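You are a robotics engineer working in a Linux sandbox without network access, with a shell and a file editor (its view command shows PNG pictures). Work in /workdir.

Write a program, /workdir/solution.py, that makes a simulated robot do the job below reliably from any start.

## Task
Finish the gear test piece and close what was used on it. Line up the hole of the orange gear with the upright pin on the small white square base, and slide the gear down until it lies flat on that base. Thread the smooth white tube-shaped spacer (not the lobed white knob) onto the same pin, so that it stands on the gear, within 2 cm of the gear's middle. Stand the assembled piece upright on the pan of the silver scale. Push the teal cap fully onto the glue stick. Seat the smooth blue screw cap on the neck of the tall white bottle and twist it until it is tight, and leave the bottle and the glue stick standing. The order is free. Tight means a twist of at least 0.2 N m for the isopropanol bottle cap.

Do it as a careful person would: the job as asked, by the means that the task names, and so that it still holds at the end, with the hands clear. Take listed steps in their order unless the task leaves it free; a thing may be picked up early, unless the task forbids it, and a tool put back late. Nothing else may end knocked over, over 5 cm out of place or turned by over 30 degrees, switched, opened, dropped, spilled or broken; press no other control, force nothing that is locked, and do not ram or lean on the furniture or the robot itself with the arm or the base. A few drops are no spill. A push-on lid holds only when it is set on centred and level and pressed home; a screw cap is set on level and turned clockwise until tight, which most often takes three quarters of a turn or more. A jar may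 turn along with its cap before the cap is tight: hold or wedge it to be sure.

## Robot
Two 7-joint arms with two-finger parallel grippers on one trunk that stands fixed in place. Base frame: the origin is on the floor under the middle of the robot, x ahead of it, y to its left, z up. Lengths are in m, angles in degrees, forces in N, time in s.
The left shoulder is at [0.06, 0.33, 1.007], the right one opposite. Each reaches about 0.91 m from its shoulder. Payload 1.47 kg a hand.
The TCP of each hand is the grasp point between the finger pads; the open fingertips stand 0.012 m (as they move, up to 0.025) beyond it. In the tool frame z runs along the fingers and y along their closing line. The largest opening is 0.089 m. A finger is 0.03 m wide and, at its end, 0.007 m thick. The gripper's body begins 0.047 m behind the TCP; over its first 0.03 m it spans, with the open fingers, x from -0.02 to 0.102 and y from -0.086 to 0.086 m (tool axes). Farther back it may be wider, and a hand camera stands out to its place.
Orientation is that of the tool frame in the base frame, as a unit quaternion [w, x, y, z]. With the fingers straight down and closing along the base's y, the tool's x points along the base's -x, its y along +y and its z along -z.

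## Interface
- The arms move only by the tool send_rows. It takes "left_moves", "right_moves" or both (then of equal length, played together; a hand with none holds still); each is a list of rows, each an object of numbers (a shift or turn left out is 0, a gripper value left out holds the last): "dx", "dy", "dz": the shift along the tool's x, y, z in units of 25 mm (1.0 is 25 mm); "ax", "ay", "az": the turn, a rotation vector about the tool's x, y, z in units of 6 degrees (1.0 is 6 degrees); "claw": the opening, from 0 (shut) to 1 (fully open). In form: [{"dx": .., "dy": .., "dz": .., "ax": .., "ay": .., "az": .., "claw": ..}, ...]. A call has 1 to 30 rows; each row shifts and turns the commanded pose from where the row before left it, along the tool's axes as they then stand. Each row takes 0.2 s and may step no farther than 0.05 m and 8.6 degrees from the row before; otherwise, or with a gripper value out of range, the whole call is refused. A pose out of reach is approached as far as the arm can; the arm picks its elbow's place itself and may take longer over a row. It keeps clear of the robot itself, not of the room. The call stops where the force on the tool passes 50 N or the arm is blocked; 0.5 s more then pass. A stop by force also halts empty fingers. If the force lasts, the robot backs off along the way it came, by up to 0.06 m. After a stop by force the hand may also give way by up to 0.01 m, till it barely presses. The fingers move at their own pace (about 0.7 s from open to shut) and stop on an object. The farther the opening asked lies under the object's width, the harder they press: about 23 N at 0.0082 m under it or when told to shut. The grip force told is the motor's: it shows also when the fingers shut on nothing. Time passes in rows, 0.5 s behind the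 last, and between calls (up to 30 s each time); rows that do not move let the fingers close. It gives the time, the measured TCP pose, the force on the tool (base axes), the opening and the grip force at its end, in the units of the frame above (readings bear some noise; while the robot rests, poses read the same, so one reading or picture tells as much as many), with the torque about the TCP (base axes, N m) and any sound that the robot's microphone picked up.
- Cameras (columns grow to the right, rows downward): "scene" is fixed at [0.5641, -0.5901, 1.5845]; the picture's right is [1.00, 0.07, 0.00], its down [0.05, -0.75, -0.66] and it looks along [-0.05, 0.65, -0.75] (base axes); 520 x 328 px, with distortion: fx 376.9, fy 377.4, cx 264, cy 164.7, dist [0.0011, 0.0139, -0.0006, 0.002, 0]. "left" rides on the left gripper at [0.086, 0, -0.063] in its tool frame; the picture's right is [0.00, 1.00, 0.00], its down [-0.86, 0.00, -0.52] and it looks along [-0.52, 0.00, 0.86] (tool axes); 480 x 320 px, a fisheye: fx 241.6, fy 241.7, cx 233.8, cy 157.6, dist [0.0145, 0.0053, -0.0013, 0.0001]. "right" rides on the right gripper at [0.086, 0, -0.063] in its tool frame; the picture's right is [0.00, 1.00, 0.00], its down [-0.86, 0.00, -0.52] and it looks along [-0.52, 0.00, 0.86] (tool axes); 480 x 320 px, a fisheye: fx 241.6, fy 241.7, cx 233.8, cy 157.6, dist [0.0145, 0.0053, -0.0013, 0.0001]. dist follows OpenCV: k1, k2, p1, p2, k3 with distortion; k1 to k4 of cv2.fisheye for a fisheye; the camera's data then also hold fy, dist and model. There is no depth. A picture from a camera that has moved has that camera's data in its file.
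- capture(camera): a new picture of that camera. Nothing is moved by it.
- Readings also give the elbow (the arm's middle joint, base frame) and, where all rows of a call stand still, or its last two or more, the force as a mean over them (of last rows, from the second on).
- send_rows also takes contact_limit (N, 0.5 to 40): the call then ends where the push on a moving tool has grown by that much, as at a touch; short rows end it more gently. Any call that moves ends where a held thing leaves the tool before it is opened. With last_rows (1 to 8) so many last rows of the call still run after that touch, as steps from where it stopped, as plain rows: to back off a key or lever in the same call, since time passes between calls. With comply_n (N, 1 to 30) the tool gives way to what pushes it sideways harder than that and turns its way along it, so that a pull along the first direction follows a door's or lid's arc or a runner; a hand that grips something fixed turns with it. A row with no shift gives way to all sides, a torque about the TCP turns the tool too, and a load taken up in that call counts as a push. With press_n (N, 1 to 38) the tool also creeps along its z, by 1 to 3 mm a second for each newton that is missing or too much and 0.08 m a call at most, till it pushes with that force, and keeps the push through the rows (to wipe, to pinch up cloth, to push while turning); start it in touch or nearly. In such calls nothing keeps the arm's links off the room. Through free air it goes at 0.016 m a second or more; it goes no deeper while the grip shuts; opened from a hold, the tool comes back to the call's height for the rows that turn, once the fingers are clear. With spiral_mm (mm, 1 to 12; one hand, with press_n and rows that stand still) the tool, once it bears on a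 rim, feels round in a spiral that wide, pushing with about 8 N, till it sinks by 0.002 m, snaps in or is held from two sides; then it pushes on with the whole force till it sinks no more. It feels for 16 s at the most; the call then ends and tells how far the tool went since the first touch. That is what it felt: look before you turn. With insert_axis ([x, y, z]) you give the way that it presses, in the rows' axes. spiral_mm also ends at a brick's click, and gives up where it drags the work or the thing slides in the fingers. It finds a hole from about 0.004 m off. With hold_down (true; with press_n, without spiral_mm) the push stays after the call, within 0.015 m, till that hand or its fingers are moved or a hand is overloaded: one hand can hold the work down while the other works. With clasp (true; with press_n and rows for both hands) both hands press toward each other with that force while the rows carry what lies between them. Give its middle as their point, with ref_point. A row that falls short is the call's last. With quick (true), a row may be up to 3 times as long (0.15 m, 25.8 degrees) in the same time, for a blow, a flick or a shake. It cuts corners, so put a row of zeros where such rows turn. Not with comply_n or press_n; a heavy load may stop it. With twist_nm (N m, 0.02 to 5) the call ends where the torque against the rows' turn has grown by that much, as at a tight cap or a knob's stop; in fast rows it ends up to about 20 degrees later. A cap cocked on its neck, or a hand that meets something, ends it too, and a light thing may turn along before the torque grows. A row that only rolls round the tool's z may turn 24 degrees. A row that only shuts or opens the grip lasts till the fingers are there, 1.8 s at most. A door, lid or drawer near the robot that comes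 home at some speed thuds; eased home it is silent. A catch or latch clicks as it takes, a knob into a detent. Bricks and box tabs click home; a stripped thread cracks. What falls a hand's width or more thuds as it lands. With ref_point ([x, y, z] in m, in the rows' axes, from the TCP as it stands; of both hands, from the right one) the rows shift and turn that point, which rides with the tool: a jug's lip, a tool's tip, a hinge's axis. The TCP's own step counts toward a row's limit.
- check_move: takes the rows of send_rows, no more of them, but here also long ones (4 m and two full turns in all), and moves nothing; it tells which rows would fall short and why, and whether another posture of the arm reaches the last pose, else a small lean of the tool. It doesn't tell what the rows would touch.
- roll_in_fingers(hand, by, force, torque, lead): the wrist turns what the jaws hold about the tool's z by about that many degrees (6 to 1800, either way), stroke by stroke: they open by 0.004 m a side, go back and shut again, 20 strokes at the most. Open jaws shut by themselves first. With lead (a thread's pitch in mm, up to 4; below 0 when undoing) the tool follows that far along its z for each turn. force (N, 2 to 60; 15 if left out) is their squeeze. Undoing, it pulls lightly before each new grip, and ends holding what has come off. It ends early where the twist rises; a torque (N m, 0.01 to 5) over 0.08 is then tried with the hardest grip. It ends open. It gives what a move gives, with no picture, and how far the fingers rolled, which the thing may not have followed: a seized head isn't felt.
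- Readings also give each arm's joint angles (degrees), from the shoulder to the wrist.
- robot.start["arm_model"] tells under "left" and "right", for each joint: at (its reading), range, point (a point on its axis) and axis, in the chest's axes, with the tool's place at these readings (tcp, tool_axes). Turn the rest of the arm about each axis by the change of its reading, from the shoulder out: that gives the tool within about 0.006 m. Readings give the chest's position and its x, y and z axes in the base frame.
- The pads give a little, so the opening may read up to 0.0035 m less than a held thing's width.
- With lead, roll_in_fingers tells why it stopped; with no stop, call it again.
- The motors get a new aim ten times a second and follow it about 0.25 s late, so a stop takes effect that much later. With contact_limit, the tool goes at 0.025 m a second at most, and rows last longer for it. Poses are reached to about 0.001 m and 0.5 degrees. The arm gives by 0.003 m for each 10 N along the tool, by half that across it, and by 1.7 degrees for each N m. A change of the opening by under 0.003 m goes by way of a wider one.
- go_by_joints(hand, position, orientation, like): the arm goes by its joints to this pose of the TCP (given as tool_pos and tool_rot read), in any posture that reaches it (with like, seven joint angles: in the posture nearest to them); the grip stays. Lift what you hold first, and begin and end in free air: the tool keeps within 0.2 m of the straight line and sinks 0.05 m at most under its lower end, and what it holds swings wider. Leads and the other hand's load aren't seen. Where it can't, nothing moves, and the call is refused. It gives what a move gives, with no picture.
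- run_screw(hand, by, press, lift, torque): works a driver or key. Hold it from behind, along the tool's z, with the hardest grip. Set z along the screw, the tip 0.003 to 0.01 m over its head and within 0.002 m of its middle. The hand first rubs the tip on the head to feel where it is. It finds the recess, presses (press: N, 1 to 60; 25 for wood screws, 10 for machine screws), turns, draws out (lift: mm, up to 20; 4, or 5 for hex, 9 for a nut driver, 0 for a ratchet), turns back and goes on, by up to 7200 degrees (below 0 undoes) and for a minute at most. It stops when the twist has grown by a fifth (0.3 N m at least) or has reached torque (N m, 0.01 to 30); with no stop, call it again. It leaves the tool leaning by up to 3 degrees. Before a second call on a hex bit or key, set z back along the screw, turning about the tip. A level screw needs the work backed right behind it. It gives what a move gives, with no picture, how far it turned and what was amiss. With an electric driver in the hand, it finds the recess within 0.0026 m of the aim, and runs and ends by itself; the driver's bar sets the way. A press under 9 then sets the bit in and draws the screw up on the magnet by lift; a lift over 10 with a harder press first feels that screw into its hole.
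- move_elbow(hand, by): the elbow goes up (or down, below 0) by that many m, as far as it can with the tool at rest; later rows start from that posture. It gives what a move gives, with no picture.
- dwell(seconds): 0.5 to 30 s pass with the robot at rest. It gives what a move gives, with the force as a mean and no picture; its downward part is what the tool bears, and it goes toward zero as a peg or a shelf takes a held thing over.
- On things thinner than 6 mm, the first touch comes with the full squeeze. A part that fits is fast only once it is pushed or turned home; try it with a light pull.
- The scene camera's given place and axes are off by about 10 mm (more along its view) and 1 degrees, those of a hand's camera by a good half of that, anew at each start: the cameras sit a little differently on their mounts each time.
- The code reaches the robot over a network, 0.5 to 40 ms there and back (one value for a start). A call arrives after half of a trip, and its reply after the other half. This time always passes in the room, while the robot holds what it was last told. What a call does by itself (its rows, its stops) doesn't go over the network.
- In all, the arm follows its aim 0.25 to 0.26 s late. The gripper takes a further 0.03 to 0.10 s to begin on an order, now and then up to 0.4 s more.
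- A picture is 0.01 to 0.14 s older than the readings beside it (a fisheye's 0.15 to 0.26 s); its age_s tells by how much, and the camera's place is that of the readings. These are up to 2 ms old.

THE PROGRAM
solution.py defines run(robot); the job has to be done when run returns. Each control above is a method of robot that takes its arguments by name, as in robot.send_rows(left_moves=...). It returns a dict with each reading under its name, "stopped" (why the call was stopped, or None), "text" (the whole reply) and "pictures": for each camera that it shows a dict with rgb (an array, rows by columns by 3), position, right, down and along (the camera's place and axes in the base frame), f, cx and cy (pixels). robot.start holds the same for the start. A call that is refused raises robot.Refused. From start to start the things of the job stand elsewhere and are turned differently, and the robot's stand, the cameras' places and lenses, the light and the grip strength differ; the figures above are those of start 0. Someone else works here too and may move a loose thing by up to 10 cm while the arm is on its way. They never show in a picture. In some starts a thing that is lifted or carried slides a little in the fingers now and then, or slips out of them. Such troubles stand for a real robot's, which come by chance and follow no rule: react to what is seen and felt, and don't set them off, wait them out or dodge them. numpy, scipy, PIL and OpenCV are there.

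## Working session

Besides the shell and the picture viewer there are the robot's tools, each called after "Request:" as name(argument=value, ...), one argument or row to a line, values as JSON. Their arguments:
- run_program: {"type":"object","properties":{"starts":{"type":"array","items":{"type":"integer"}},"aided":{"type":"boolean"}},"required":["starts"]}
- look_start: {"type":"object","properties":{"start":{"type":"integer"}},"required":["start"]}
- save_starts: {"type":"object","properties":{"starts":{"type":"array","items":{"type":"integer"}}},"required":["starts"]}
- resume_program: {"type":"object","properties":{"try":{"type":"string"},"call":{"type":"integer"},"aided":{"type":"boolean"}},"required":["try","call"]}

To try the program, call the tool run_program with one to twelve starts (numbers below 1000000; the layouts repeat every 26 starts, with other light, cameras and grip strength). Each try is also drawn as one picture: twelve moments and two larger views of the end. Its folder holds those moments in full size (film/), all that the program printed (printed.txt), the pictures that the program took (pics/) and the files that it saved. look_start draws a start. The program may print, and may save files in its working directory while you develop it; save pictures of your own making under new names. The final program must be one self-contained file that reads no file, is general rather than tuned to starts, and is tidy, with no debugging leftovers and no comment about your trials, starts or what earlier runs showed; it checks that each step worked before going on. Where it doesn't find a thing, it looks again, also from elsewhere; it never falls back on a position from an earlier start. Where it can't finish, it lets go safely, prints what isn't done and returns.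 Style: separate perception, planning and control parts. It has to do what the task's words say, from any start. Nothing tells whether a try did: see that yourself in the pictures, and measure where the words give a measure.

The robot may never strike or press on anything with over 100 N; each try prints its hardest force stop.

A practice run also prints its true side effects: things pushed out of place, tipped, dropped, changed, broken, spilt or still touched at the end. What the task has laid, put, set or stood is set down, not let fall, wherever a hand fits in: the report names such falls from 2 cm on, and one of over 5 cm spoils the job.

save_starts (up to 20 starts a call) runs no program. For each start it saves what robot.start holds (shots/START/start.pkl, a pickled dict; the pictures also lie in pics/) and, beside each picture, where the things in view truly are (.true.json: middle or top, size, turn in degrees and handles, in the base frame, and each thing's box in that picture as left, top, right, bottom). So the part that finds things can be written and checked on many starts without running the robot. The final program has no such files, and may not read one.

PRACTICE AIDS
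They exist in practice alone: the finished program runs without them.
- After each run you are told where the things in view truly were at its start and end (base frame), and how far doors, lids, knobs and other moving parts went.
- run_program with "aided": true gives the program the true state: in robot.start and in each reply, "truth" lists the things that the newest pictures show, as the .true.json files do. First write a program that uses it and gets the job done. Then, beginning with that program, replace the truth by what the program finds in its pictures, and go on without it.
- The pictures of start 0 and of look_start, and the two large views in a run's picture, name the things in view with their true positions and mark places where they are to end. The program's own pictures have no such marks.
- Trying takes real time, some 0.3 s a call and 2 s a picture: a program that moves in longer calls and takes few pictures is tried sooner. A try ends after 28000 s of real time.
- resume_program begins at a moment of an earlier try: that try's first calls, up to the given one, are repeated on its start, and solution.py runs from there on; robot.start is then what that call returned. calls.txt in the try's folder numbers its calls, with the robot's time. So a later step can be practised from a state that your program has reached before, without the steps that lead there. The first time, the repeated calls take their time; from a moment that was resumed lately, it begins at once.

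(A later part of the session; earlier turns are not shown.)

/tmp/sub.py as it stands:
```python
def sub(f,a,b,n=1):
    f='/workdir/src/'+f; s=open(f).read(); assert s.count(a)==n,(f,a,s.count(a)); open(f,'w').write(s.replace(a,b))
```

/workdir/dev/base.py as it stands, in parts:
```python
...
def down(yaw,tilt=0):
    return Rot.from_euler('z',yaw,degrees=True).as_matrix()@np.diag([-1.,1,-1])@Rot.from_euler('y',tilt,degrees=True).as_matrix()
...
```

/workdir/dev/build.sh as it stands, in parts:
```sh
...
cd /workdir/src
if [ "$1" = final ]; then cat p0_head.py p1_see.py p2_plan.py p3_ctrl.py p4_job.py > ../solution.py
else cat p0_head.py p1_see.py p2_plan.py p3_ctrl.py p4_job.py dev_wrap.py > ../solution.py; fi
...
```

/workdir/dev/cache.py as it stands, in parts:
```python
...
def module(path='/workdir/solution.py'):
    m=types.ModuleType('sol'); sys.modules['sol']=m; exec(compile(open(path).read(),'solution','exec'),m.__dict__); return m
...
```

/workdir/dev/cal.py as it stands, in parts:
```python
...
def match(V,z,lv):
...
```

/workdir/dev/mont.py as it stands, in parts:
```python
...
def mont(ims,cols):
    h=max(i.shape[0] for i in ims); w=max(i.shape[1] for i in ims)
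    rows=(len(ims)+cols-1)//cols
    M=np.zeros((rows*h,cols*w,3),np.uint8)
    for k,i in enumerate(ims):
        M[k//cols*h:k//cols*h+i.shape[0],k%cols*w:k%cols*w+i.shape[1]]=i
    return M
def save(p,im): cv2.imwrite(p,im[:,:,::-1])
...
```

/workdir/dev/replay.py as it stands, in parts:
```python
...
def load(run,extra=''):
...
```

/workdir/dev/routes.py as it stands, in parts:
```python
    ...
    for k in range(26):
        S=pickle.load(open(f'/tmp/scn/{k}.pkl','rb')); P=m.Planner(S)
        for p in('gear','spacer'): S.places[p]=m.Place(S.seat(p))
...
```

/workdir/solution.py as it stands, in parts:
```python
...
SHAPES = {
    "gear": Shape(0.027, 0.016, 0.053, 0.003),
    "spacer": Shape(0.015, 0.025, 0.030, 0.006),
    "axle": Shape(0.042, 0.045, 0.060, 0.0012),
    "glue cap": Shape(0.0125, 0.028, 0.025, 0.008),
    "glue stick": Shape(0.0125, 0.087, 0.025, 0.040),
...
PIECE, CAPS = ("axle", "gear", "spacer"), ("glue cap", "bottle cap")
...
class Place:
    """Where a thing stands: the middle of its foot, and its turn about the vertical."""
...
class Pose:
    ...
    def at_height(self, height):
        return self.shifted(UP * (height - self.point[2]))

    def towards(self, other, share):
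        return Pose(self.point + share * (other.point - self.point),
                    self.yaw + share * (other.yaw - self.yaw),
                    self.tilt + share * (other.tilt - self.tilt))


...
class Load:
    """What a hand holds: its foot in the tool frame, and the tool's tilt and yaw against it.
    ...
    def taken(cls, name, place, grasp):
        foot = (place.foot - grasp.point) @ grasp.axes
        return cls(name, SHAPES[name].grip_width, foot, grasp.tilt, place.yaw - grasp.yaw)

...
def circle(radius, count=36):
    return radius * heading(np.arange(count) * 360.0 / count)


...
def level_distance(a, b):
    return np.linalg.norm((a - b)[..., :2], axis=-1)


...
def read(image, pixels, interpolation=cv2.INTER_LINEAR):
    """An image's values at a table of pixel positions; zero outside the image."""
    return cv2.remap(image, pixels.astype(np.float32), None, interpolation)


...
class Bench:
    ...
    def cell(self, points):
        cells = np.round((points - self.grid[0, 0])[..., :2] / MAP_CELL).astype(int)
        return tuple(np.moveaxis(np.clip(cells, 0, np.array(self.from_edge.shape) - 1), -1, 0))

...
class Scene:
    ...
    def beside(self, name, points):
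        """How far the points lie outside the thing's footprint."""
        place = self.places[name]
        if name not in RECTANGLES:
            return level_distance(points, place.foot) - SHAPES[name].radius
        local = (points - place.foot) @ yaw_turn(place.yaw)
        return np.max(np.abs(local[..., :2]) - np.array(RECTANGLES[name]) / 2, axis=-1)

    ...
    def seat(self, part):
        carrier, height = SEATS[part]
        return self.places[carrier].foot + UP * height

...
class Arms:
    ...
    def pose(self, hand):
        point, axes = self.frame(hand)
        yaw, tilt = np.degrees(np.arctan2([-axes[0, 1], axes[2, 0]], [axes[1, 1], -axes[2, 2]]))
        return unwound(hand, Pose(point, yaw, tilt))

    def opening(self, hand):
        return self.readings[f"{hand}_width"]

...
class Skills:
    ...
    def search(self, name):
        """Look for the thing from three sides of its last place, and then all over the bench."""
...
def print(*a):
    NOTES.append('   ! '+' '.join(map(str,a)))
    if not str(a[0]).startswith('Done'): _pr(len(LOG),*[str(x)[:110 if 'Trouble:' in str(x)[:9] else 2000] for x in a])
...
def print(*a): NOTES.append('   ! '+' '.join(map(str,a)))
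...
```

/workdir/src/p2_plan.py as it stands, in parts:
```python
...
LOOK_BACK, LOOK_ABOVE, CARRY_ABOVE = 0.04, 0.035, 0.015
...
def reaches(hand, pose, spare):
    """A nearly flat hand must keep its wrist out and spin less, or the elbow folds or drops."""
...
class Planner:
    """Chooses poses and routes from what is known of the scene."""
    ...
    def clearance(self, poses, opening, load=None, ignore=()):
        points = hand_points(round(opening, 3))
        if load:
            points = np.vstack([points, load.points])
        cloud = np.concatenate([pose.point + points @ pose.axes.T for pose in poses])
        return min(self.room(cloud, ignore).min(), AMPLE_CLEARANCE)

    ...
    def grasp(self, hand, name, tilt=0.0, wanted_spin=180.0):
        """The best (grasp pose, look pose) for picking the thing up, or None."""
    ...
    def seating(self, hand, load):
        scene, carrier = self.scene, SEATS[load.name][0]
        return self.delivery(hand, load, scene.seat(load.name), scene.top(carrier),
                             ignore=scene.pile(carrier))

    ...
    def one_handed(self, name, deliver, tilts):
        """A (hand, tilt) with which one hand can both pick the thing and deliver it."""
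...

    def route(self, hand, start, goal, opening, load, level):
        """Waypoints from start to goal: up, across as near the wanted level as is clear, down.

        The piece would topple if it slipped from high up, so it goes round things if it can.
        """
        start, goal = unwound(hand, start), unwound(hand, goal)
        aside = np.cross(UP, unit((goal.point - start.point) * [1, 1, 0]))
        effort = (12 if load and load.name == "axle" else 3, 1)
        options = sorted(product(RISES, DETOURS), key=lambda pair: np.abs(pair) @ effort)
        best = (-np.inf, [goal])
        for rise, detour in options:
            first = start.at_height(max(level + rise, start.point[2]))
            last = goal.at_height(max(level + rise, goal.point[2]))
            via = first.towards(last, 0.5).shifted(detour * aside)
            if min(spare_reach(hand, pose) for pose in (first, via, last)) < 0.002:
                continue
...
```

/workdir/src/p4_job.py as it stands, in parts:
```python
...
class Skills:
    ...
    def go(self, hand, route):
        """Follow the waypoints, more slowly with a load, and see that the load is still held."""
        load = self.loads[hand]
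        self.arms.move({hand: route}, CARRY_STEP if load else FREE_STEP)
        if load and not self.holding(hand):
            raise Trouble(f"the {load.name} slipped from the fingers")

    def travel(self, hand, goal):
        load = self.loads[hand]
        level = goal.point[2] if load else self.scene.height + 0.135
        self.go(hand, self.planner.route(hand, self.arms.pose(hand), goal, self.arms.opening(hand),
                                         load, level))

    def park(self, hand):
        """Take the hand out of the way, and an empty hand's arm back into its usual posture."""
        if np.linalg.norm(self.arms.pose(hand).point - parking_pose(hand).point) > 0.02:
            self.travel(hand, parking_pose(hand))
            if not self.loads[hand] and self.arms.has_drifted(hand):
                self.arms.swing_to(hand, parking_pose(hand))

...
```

```bash
cd /workdir/dev && cat > moved.py <<'E'
import glob,os,re,collections,numpy as np
C=collections.Counter(); N=0
for d in sorted(glob.glob('/workdir/runs/*/notes.txt')):
    run=os.path.basename(os.path.dirname(d))
    src=open(os.path.dirname(d)+'/solution.py').read()
    if int(run[:3])<18 or 'FAULTS' in src or '_probe' in src: continue
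    N+=1; L=open(d).read().split('\n'); ctx=''
    for i,l in enumerate(L):
        m=re.match(r'\d+ capture (\S+)',l)
        if m: ctx=m[1]
        m=re.search(r'# measure (.*?) 1 q (\S+) \[.*?\] \[(.*?)\]',l)
        if m and 'survey' not in ctx and 'search' not in ctx and (float(m[2])<.45 or np.hypot(*map(float,m[3].split()))>6):
            print(run,m[1],m[2],m[3],'/'.join(ctx.split('/')[2:-2]))
print(N)
E
python moved.py; grep -n "relocate\|put_aside" ../runs/058_start530026/notes.txt | head -3 | cut -c1-150
```

```text
018_start127 spacer 0.01 -1.25  4.44 finish_piece/bring_over_carrier/fetch/pick/approach/observe
018_start133 gear 0.03  3.76 -6.25 finish_piece/bring_over_carrier/fetch/pick/approach/observe
020_start200 gear 0.01 -6.24  7.96 finish_piece/bring_over_carrier/fetch/pick/approach/observe
020_start202 gear 0.03 -1.82 -8.51 finish_piece/bring_over_carrier/fetch/pick/approach/observe
020_start203 gear 0.01 -8.79  0.8  finish_piece/bring_over_carrier/fetch/pick/approach/observe
020_start205 spacer 0.02  7.65 -2.26 finish_piece/bring_over_carrier/fetch/pick/grip/expect
020_start206 axle 0.15 8.56 8.14 finish_piece/fetch/relocate/pick/approach/observe
020_start206 axle 0.19 -7.19  7.89 finish_piece/fetch/pick/approach/observe
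021_start214 spacer 0.02 -8.15  6.97 attempt/finish_piece/bring_over_carrier/fetch/pick/approach/observe
022_start212 gear 0.02 -7.72  5.11 attempt/finish_piece/bring_over_carrier/fetch/pick/approach/observe
023_start1002 gear 0.02  3.2  -7.39 finish_piece/bring_over_carrier/fetch/pick/approach/observe
023_start1007 gear 0.04 -6.87  1.44 finish_piece/bring_over_carrier/fetch/pick/approach/observe
024_start1013 spacer 0.00  6.29 -1.18 finish_piece/bring_over_carrier/fetch/pick/approach/observe
024_start1015 spacer 0.09 -1.72 -1.61 finish_piece/bring_over_carrier/fetch/pick/grip/expect
024_start1019 spacer 0.02 4.28 6.26 finish_piece/bring_over_carrier/fetch/pick/approach/observe
025_start1025 spacer 0.14 3.64 1.06 finish_piece/bring_over_carrier/fetch/pick/approach/observe
025_start1025 spacer 0.16 3.06 1.38 finish_piece/bring_over_carrier/fetch/pick/approach/observe
025_start1025 spacer 0.11 3.86 0.9  finish_piece/bring_over_carrier/fetch/pick/approach/observe
025_start1025 spacer 0.16 2.91 1.53 finish_piece/bring_over_carrier/fetch/pick/approach/observe
025_start1025 spacer 0.16 3.08 1.32 finish_piece/bring_over_carrier/fetch/pick/approach/observe
025_start1025 spacer 0.14 3.6  1.16 finish_piece/bring_over_carrier/fetch/pick/approach/observe
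025_start1025 spacer 0.17  4.23 -2.27 finish_piece/bring_over_carrier/fetch/pick/approach/observe
025_start1025 spacer 0.16 2.89 1.42 finish_piece/bring_over_carrier/fetch/pick/approach/observe
025_start1025 spacer 0.14 3.66 0.88 finish_piece/bring_over_carrier/fetch/pick/approach/observe
025_start1025 spacer 0.15  3.28 -3.28 finish_piece/bring_over_carrier/fetch/pick/approach/observe
025_start1025 spacer 0.17  3.97 -1.94 finish_piece/bring_over_carrier/fetch/pick/approach/observe
025_start1025 spacer 0.13 0.14 1.93 finish_piece/bring_over_carrier/fetch/pick/approach/observe
025_start1025 spacer 0.18 0.28 1.87 finish_piece/bring_over_carrier/fetch/pick/approach/observe
025_start1025 spacer 0.15 0.02 2.21 finish_piece/bring_over_carrier/fetch/pick/approach/observe
025_start1025 spacer 0.16 0.05 1.74 finish_piece/bring_over_carrier/fetch/pick/approach/observe
025_start1025 spacer 0.15 3.61 1.23 finish_piece/bring_over_carrier/fetch/pick/approach/observe
025_start1025 spacer 0.17 0.25 2.19 finish_piece/bring_over_carrier/fetch/pick/approach/observe
025_start1025 spacer 0.12 3.75 0.97 finish_piece/bring_over_carrier/fetch/pick/approach/observe
025_start1025 spacer 0.17 0.19 2.05 finish_piece/bring_over_carrier/fetch/pick/approach/observe
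025_start1025 spacer 0.20 0.36 2.21 finish_piece/bring_over_carrier/fetch/pick/approach/observe
025_start1025 spacer 0.19 0.37 2.11 finish_piece/bring_over_carrier/fetch/pick/approach/observe
025_start1025 spacer 0.20 1.33 1.97 finish_piece/bring_over_carrier/fetch/pick/approach/observe
025_start1025 spacer 0.16 3.77 0.96 finish_piece/bring_over_carrier/fetch/pick/approach/observe
025_start1025 spacer 0.21 0.66 2.1  finish_piece/bring_over_carrier/fetch/pick/approach/observe
025_start1025 spacer 0.17  3.92 -2.11 finish_piece/bring_over_carrier/fetch/pick/approach/observe
025_start1025 spacer 0.18 0.33 2.06 finish_piece/bring_over_carrier/fetch/pick/approach/observe
025_start1025 spacer 0.16  3.98 -2.01 finish_piece/bring_over_carrier/fetch/pick/approach/observe
025_start1025 spacer 0.18 -0.01  1.83 finish_piece/bring_over_carrier/fetch/pick/approach/observe
025_start1025 spacer 0.13  3.97 -1.97 finish_piece/bring_over_carrier/fetch/pick/approach/observe
025_start1025 spacer 0.19 0.4  2.21 finish_piece/bring_over_carrier/fetch/pick/approach/observe
025_start1025 spacer 0.17 0.01 1.97 finish_piece/bring_over_carrier/fetch/pick/approach/observe
025_start1025 spacer 0.15 3.48 1.15 finish_piece/bring_over_carrier/fetch/pick/approach/observe
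025_start1025 spacer 0.17 0.52 2.25 finish_piece/bring_over_carrier/fetch/pick/approach/observe
025_start1025 spacer 0.16 0.41 2.2  finish_piece/bring_over_carrier/fetch/pick/approach/observe
025_start1025 spacer 0.18  3.77 -3.17 finish_piece/bring_over_carrier/fetch/pick/approach/observe
025_start1025 spacer 0.12 3.96 0.95 finish_piece/bring_over_carrier/fetch/pick/approach/observe
025_start1025 spacer 0.19 0.24 2.08 finish_piece/bring_over_carrier/fetch/pick/approach/observe
025_start1025 spacer 0.17  3.14 -2.91 finish_piece/bring_over_carrier/fetch/pick/approach/observe
025_start1025 spacer 0.20 0.37 2.33 finish_piece/bring_over_carrier/fetch/pick/approach/observe
025_start1025 spacer 0.14 4.04 0.11 finish_piece/bring_over_carrier/fetch/pick/approach/observe
025_start1025 spacer 0.16 0.12 2.09 finish_piece/bring_over_carrier/fetch/pick/approach/observe
025_start1025 spacer 0.16  3.86 -1.99 finish_piece/bring_over_carrier/fetch/pick/approach/observe
025_start1025 spacer 0.17 0.23 2.4  finish_piece/bring_over_carrier/fetch/pick/approach/observe
025_start1025 spacer 0.16 0.18 1.99 finish_piece/bring_over_carrier/fetch/pick/approach/observe
025_start1025 spacer 0.19 0.61 2.08 finish_piece/bring_over_carrier/fetch/pick/approach/observe
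025_start1025 spacer 0.16  3.73 -3.29 finish_piece/bring_over_carrier/fetch/pick/approach/observe
025_start1025 spacer 0.17 0.59 2.07 finish_piece/bring_over_carrier/fetch/pick/approach/observe
025_start1025 spacer 0.15 3.62 1.21 finish_piece/bring_over_carrier/fetch/pick/approach/observe
025_start1026 spacer 0.15 8.49 5.82 finish_piece/bring_over_carrier/fetch/pick/approach/observe
025_start1026 spacer 0.44  3.1  -0.73 finish_piece/bring_over_carrier/fetch/pick/approach/observe
025_start1026 spacer 0.14  0.75 -3.88 finish_piece/bring_over_carrier/fetch/pick/approach/observe
025_start1026 spacer 0.17  2.36 -1.75 finish_piece/bring_over_carrier/fetch/pick/approach/observe
026_start1023 spacer 0.15 -1.04 -3.01 finish_piece/bring_over_carrier/fetch/pick/approach/observe
026_start1028 spacer 0.00 -3.1  -8.17 finish_piece/bring_over_carrier/fetch/pick/approach/observe
026_start1029 spacer 0.15  2.02 -1.3  finish_piece/bring_over_carrier/fetch/pick/approach/observe
027_start1035 gear 0.01 -5.08  8.79 finish_piece/bring_over_carrier/fetch/pick/approach/observe
027_start1039 gear 0.03 -2.8   9.19 finish_piece/bring_over_carrier/fetch/pick/grip/expect
028_start1044 spacer 0.19  1.22 -4.46 finish_piece/bring_over_carrier/fetch/relocate/pick/approach/observe
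028_start1044 spacer 0.19  2.63 -1.91 finish_piece/bring_over_carrier/fetch/relocate/pick/approach/observe
029_start1045 spacer 0.01 -6.28  4.72 finish_piece/bring_over_carrier/fetch/pick/approach/observe
029_start1046 gear 0.04 -4.61  5.93 finish_piece/bring_over_carrier/fetch/pick/approach/observe
029_start1047 spacer 0.02 -5.5  -5.83 finish_piece/bring_over_carrier/fetch/pick/approach/observe
029_start1048 spacer 0.05 5.91 8.67 finish_piece/bring_over_carrier/fetch/pick/approach/observe
030_start1049 spacer 0.19 1.56 2.17 finish_piece/bring_over_carrier/fetch/pick/approach/observe
030_start1050 spacer 0.02 5.77 5.22 finish_piece/bring_over_carrier/fetch/pick/grip/expect
030_start1050 spacer 0.13 1.89 2.15 finish_piece/bring_over_carrier/fetch/pick/approach/observe
030_start1053 spacer 0.01  0.63 -6.26 finish_piece/bring_over_carrier/fetch/pick/approach/observe
042_start1140 spacer 0.01 -3.65  7.71 finish_piece/bring_over_carrier/fetch/relocate/pick/approach/observe
042_start1141 spacer 0.17 -0.98  3.85 finish_piece/bring_over_carrier/fetch/pick/approach/observe
043_start1140 spacer 0.13 -0.28  2.87 finish_piece/bring_over_carrier/fetch/pick/approach/observe
043_start1142 gear 0.07  5.21 -0.27 finish_piece/bring_over_carrier/fetch/pick/grip/expect
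044_start1140 spacer 0.00 -8.96  7.5  finish_piece/bring_over_carrier/fetch/pick/grip/expect
044_start1145 spacer 0.00  0.01 -2.83 finish_piece/bring_over_carrier/fetch/pick/grip/expect
044_start1146 spacer 0.36 -1.67 -1.5  finish_piece/bring_over_carrier/fetch/pick/grip/expect
057_start530024 gear 0.01  5.84 -7.66 finish_piece/bring_over_carrier/fetch/pick/approach/observe
058_start530027 spacer 0.04 -2.14  1.52 finish_piece/bring_over_carrier/fetch/pick/grip/expect
165
30:36 send_rows run/attempt/finish_piece/bring_over_carrier/relocate/make_room/relocate/pick/park/travel/go/move  | r t51.7 [0.31, -0.551, 1.1043] F[0
31:37 send_rows run/attempt/finish_piece/bring_over_carrier/relocate/make_room/relocate/pick/set_opening  | l t52.9 [0.4507, 0.2203, 1.0303] F[-0.7, 0
32:38 send_rows run/attempt/finish_piece/bring_over_carrier/relocate/make_room/relocate/pick/approach/travel/go/move  | l t57.7 [0.4109, 0.0761, 1.001
```

```bash
cd /workdir && python - <<'E'
import sys; sys.path.insert(0,'/tmp')
from sub import sub
sub('p2_plan.py','''    def route(self, hand, start, goal, opening, load, level):
        """Waypoints from start to goal: up, across as near the wanted level as is clear, down.

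        The piece would topple if it slipped from high up, so it goes round things if it can.
        """
''','''    def stops(self, hand, start, goal, load):
        """The stops on a way. A part of the piece stays low until it is close to a high goal."""
        level = self.scene.height + CARRY_ABOVE + (load.below if load else 0.0)
        if load and load.name in PIECE and start.point[2] < level < goal.point[2] - 0.04:
            for share in np.arange(1.0, 0.2, -0.04):
                low = replace(goal, point=start.towards(goal, share).point).at_height(level)
                climb = (low, low.at_height(goal.point[2]))
                if (all(reaches(hand, pose, 0.004) for pose in climb)
                        and self.clearance(climb, load.width, load) > 0.02):
                    return [low, goal]
        return [goal]

    def route(self, hand, start, goal, opening, load, level):
        """Waypoints from start to goal: up, across as near the wanted level as is clear, down.

        The piece and its parts would tumble if they fell far, so they go round things if they can.
        """
''')
sub('p2_plan.py','''(12 if load and load.name == "axle" else 3, 1)''','''(12 if load and load.name in PIECE else 3, 1)''')
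sub('p4_job.py','''        load = self.loads[hand]
        level = goal.point[2] if load else self.scene.height + 0.135
        self.go(hand, self.planner.route(hand, self.arms.pose(hand), goal, self.arms.opening(hand),
                                         load, level))
''','''        load, opening = self.loads[hand], self.arms.opening(hand)
        for stop in self.planner.stops(hand, self.arms.pose(hand), goal, load):
            start, level = self.arms.pose(hand), stop.point[2] if load else self.scene.height + 0.135
            self.go(hand, self.planner.route(hand, start, stop, opening, load, level))
''')
E
dev/build.sh final; awk 'length>100' solution.py; cat > dev/lowleg.py <<'E'
from cache import *
import cv2,time
from mont import *
m=module(); ims=[]
for k in range(26):
    S=pickle.load(open(f'/tmp/scn/{k}.pkl','rb')); P=m.Planner(S); out=[]
    im=np.dstack([np.where(S.bench.from_clutter==0,90,np.where(S.bench.from_edge>0,220,30))]*3).astype(np.uint8).copy()
    def px(p): c=S.bench.cell(np.array(p)); return (int(c[1]),int(c[0]))
    for n,p in S.places.items():
        if n=='scale': im[np.abs(S.beside(n,S.bench.grid))<.002]=0
        else: cv2.circle(im,px(p.foot),int(m.SHAPES[n].radius/m.MAP_CELL),(0,0,255) if 'bottle' in n else (0,150,150) if 'glue' in n else (0,0,0),1)
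    for part in('gear','spacer'):
        S.carried=set(); c=P.one_handed(part,P.seating,(0.,))
        if not c: out.append(f'{part}:reloc'); S.places[part]=m.Place(S.seat(part)); continue
        h=c[0]; g=P.grasp(h,part)[0]; L=m.Load.taken(part,S.places[part],g); S.carried={part}
        pl=P.seating(h,L)
        if pl:
            t0=time.time(); at=g; txt=''
            for stop in P.stops(h,g,pl[1],L):
                r=P.route(h,at,stop,L.width,L,stop.point[2]); ln=sum(m.level_distance(a.point,b.point) for a,b in zip([at]+r,r))
                hh=r[1].point[2]-L.below-S.height; txt+=f' {ln*100:.0f}cm@{hh*1e3:.0f}'
                for a,b in zip([at]+r,r): cv2.line(im,px(a.point),px(b.point),(0,160,0) if hh<.02 else (255,160,0) if hh<.05 else (255,0,0),2)
                at=stop
            out.append(f'{part}:{txt} ({time.time()-t0:.1f}s)')
        S.places[part]=m.Place(S.seat(part))
    print(k,*out); a,b=px([.25,-.4,0]),px([.85,.62,0]); im=im[a[1]:b[1],a[0]:b[0]][::-1,::-1]; im=cv2.resize(im,(380,224),interpolation=cv2.INTER_AREA).copy(); cv2.putText(im,str(k),(5,20),0,.6,(255,255,0),2); ims.append(im)
save('/tmp/low.png',mont(ims,5))
E
cd dev && OMP_NUM_THREADS=1 python lowleg.py
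```

```text
2003 ../solution.py
            start, level = self.arms.pose(hand), stop.point[2] if load else self.scene.height + 0.135
0 gear: 13cm@15 7cm@80 (0.0s) spacer: 32cm@15 7cm@80 (0.0s)
1 gear: 24cm@80 (0.0s) spacer: 20cm@15 5cm@80 (0.0s)
2 gear: 27cm@80 (0.0s) spacer: 5cm@15 5cm@80 (0.0s)
3 gear: 3cm@15 5cm@80 (0.0s) spacer: 22cm@80 (0.0s)
4 gear: 9cm@80 (0.0s) spacer: 21cm@115 8cm@80 (0.2s)
5 gear: 23cm@80 (0.0s) spacer: 9cm@15 11cm@80 (0.0s)
6 gear: 13cm@15 6cm@80 (0.0s) spacer: 7cm@15 4cm@80 (0.0s)
7 gear: 23cm@80 (0.0s) spacer: 14cm@80 (0.0s)
8 gear: 4cm@15 5cm@80 (0.0s) spacer: 10cm@15 8cm@80 (0.0s)
9 gear: 8cm@15 7cm@80 (0.0s) spacer: 7cm@15 3cm@80 (0.0s)
10 gear: 4cm@15 5cm@80 (0.0s) spacer: 13cm@15 4cm@80 (0.0s)
11 gear: 4cm@15 14cm@80 (0.0s) spacer: 24cm@15 6cm@80 (0.0s)
12 gear: 6cm@15 4cm@80 (0.0s) spacer: 7cm@15 4cm@80 (0.0s)
13 gear: 28cm@15 5cm@80 (0.0s) spacer: 4cm@15 9cm@80 (0.0s)
14 gear: 21cm@15 7cm@80 (0.0s) spacer: 7cm@15 6cm@80 (0.0s)
15 gear: 12cm@15 4cm@80 (0.0s) spacer: 4cm@15 8cm@80 (0.0s)
16 gear:reloc spacer:reloc
17 gear: 20cm@80 (0.0s) spacer: 11cm@15 5cm@80 (0.0s)
18 gear: 5cm@15 9cm@80 (0.0s) spacer: 29cm@15 8cm@80 (0.0s)
19 gear: 24cm@15 5cm@80 (0.0s) spacer: 2cm@15 4cm@80 (0.0s)
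20 gear: 11cm@15 12cm@80 (0.0s) spacer: 6cm@15 8cm@80 (0.0s)
21 gear: 8cm@80 (0.0s) spacer: 5cm@15 9cm@80 (0.0s)
22 gear: 8cm@15 5cm@80 (0.0s) spacer:reloc
23 gear: 6cm@15 4cm@80 (0.0s) spacer: 19cm@15 5cm@80 (0.0s)
24 gear: 22cm@80 (0.0s) spacer: 12cm@100 (0.1s)
25 gear: 7cm@15 6cm@80 (0.0s) spacer: 16cm@15 6cm@80 (0.0s)
```

View /tmp/low.png

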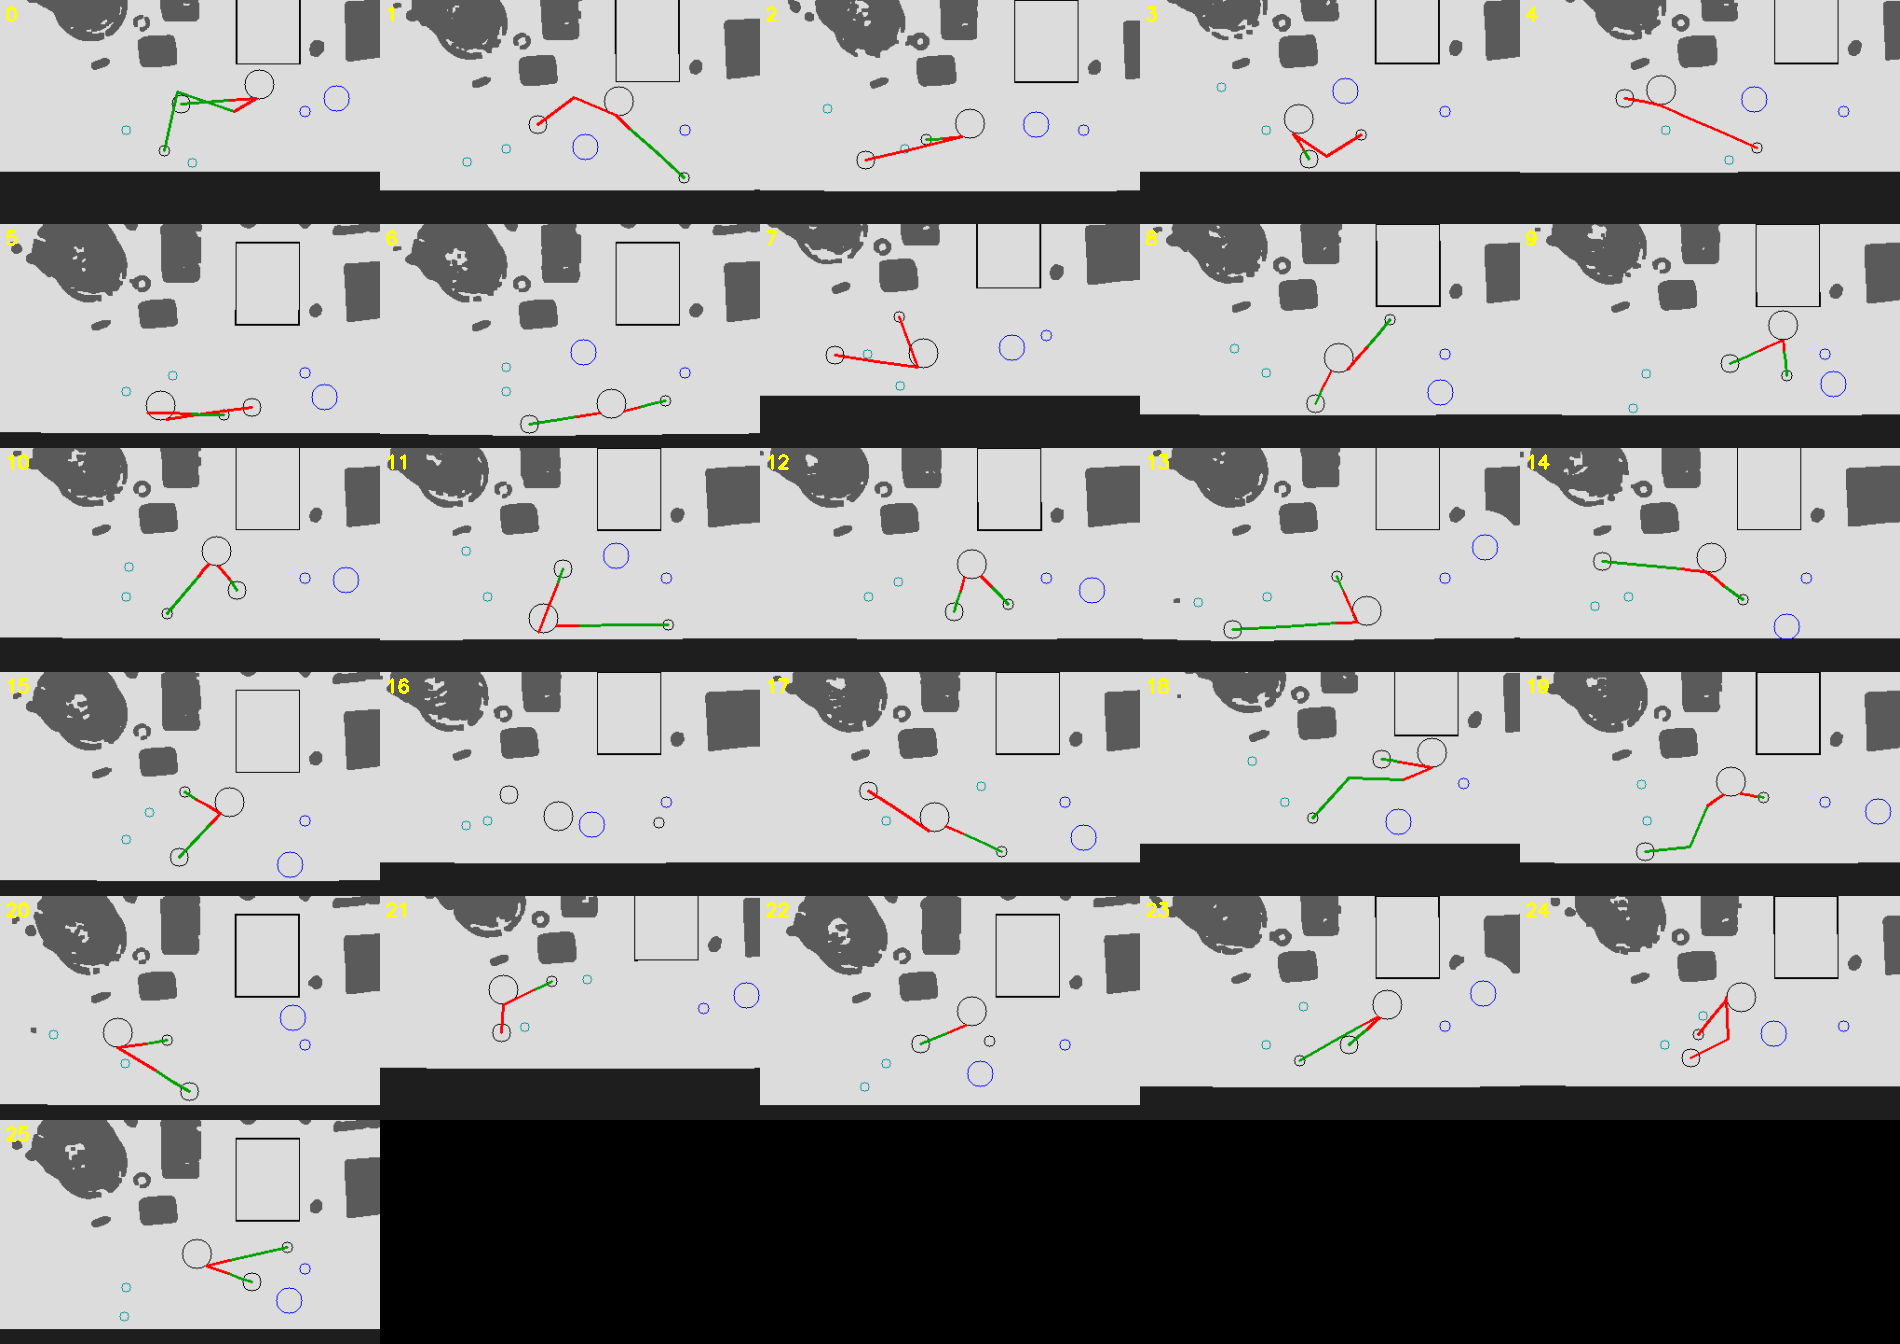

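```bash
cd /workdir && python - <<'E'
import sys,re; sys.path.insert(0,'/tmp')
from sub import sub
s=open('/workdir/src/p2_plan.py').read()
a=s.index('    def stops(self'); b=s.index('    def route(self')
s=s[:a]+'''    def climbing_poses(self, hand, start, goal, load):
        """Low poses with room to climb, close by a high goal, for a part that is still low."""
        level = self.scene.height + CARRY_ABOVE + load.below
        if not start.point[2] < level < goal.point[2] - 0.04:
            return
        around = goal.point + np.vstack([circle(radius, 12) for radius in (0.03, 0.055, 0.08)])
        efforts = 2 * level_distance(around, goal.point) + level_distance(around, start.point)
        for point in filter(self.scene.bench.is_under, around[np.argsort(efforts)]):
            high = replace(goal, point=point)
            climb = (high.at_height(level), high)
            if (all(reaches(hand, pose, 0.004) for pose in climb)
                    and self.clearance(climb, load.width, load) > 0.02):
                yield climb[0]

    def way(self, hand, start, goal, opening, load):
        """Waypoints to the goal. The piece's parts would tumble if they fell, so they keep low."""
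        route = partial(self.route, hand, opening, load)
        if not load:
            return route(start, goal, self.scene.height + 0.135)
        for low in self.climbing_poses(hand, start, goal, load) if load.name in PIECE else ():
            run_up = route(start, low, low.point[2])
            if run_up[0].point[2] < low.point[2] + 0.03:
                return run_up + route(low, goal, goal.point[2])
        return route(start, goal, goal.point[2])

'''+s[b:]
s=s.replace('''    def route(self, hand, start, goal, opening, load, level):
        """Waypoints from start to goal: up, across as near the wanted level as is clear, down.

        The piece and its parts would tumble if they fell far, so they go round things if they can.
        """''','''    def route(self, hand, opening, load, start, goal, level):
        """Waypoints from start to goal: up, across as near the wanted level as is clear, down.

        The piece and its parts go round things rather than over them.
        """''')
open('/workdir/src/p2_plan.py','w').write(s)
s=open('/workdir/src/p4_job.py').read()
a=s.index('    def travel(self'); b=s.index('    def park(self')
s=s[:a]+'''    def travel(self, hand, goal):
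        start, opening = self.arms.pose(hand), self.arms.opening(hand)
        self.go(hand, self.planner.way(hand, start, goal, opening, self.loads[hand]))

'''+s[b:]
open('/workdir/src/p4_job.py','w').write(s)
s=open('/workdir/dev/lowleg.py').read()
a=s.index("            t0=time.time()"); b=s.index("            out.append(f'{part}:{txt}")
s=s[:a]+'''            t0=time.time(); r=P.way(h,g,pl[1],L.width,L); D={}
            for a,b in zip([g]+r,r):
                hh=b.point[2]-L.below-S.height; d=m.level_distance(a.point,b.point)
                if d>.001: D[round(hh*1e3)]=D.get(round(hh*1e3),0)+d; cv2.line(im,px(a.point),px(b.point),(0,160,0) if hh<.02 else (255,160,0) if hh<.05 else (255,0,0),2)
            txt=' '.join(f'{v*100:.0f}cm@{k}' for k,v in D.items())
'''+s[b:]
open('/workdir/dev/lowleg.py','w').write(s)
E
dev/build.sh final; awk 'length>100' solution.py; grep -n "planner.route\|\.route(" solution.py; cd dev && OMP_NUM_THREADS=1 python lowleg.py
```

```text
2014 ../solution.py
0 gear:12cm@15 8cm@80 (0.0s) spacer:34cm@15 6cm@80 (0.0s)
1 gear:24cm@80 (0.2s) spacer:17cm@15 8cm@80 (0.0s)
2 gear:26cm@15 6cm@80 (0.0s) spacer:4cm@15 5cm@80 (0.0s)
3 gear:3cm@15 6cm@80 (0.0s) spacer:20cm@15 6cm@80 (0.0s)
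4 gear:6cm@15 8cm@80 (0.0s) spacer:31cm@100 (1.1s)
5 gear:23cm@80 (0.0s) spacer:20cm@80 (0.3s)
6 gear:14cm@15 5cm@80 (0.0s) spacer:6cm@15 6cm@80 (0.0s)
7 gear:23cm@80 (0.0s) spacer:10cm@15 8cm@80 (0.0s)
8 gear:5cm@15 5cm@80 (0.0s) spacer:10cm@15 8cm@80 (0.0s)
9 gear:8cm@15 8cm@80 (0.0s) spacer:6cm@15 3cm@80 (0.0s)
10 gear:3cm@15 6cm@80 (0.0s) spacer:12cm@15 6cm@80 (0.0s)
11 gear:25cm@35 8cm@80 (0.1s) spacer:24cm@15 5cm@80 (0.0s)
12 gear:5cm@15 6cm@80 (0.0s) spacer:5cm@15 6cm@80 (0.0s)
13 gear:28cm@15 6cm@80 (0.0s) spacer:12cm@15 6cm@80 (0.0s)
14 gear:24cm@15 5cm@80 (0.0s) spacer:8cm@15 6cm@80 (0.0s)
15 gear:11cm@15 6cm@80 (0.0s) spacer:10cm@15 3cm@80 (0.0s)
16 gear:reloc spacer:reloc
17 gear:30cm@15 8cm@80 (0.2s) spacer:11cm@15 5cm@80 (0.0s)
18 gear:13cm@35 6cm@80 (0.1s) spacer:36cm@15 3cm@80 (0.0s)
19 gear:24cm@15 5cm@80 (0.0s) spacer:1cm@15 6cm@80 (0.0s)
20 gear:30cm@35 8cm@80 (0.1s) spacer:6cm@15 8cm@80 (0.0s)
21 gear:3cm@15 5cm@80 (0.0s) spacer:8cm@15 8cm@80 (0.0s)
22 gear:8cm@15 5cm@80 (0.0s) spacer:reloc
23 gear:6cm@15 5cm@80 (0.0s) spacer:19cm@15 5cm@80 (0.0s)
24 gear:22cm@80 (0.0s) spacer:12cm@100 (0.1s)
25 gear:8cm@15 6cm@80 (0.0s) spacer:18cm@15 6cm@80 (0.0s)
```

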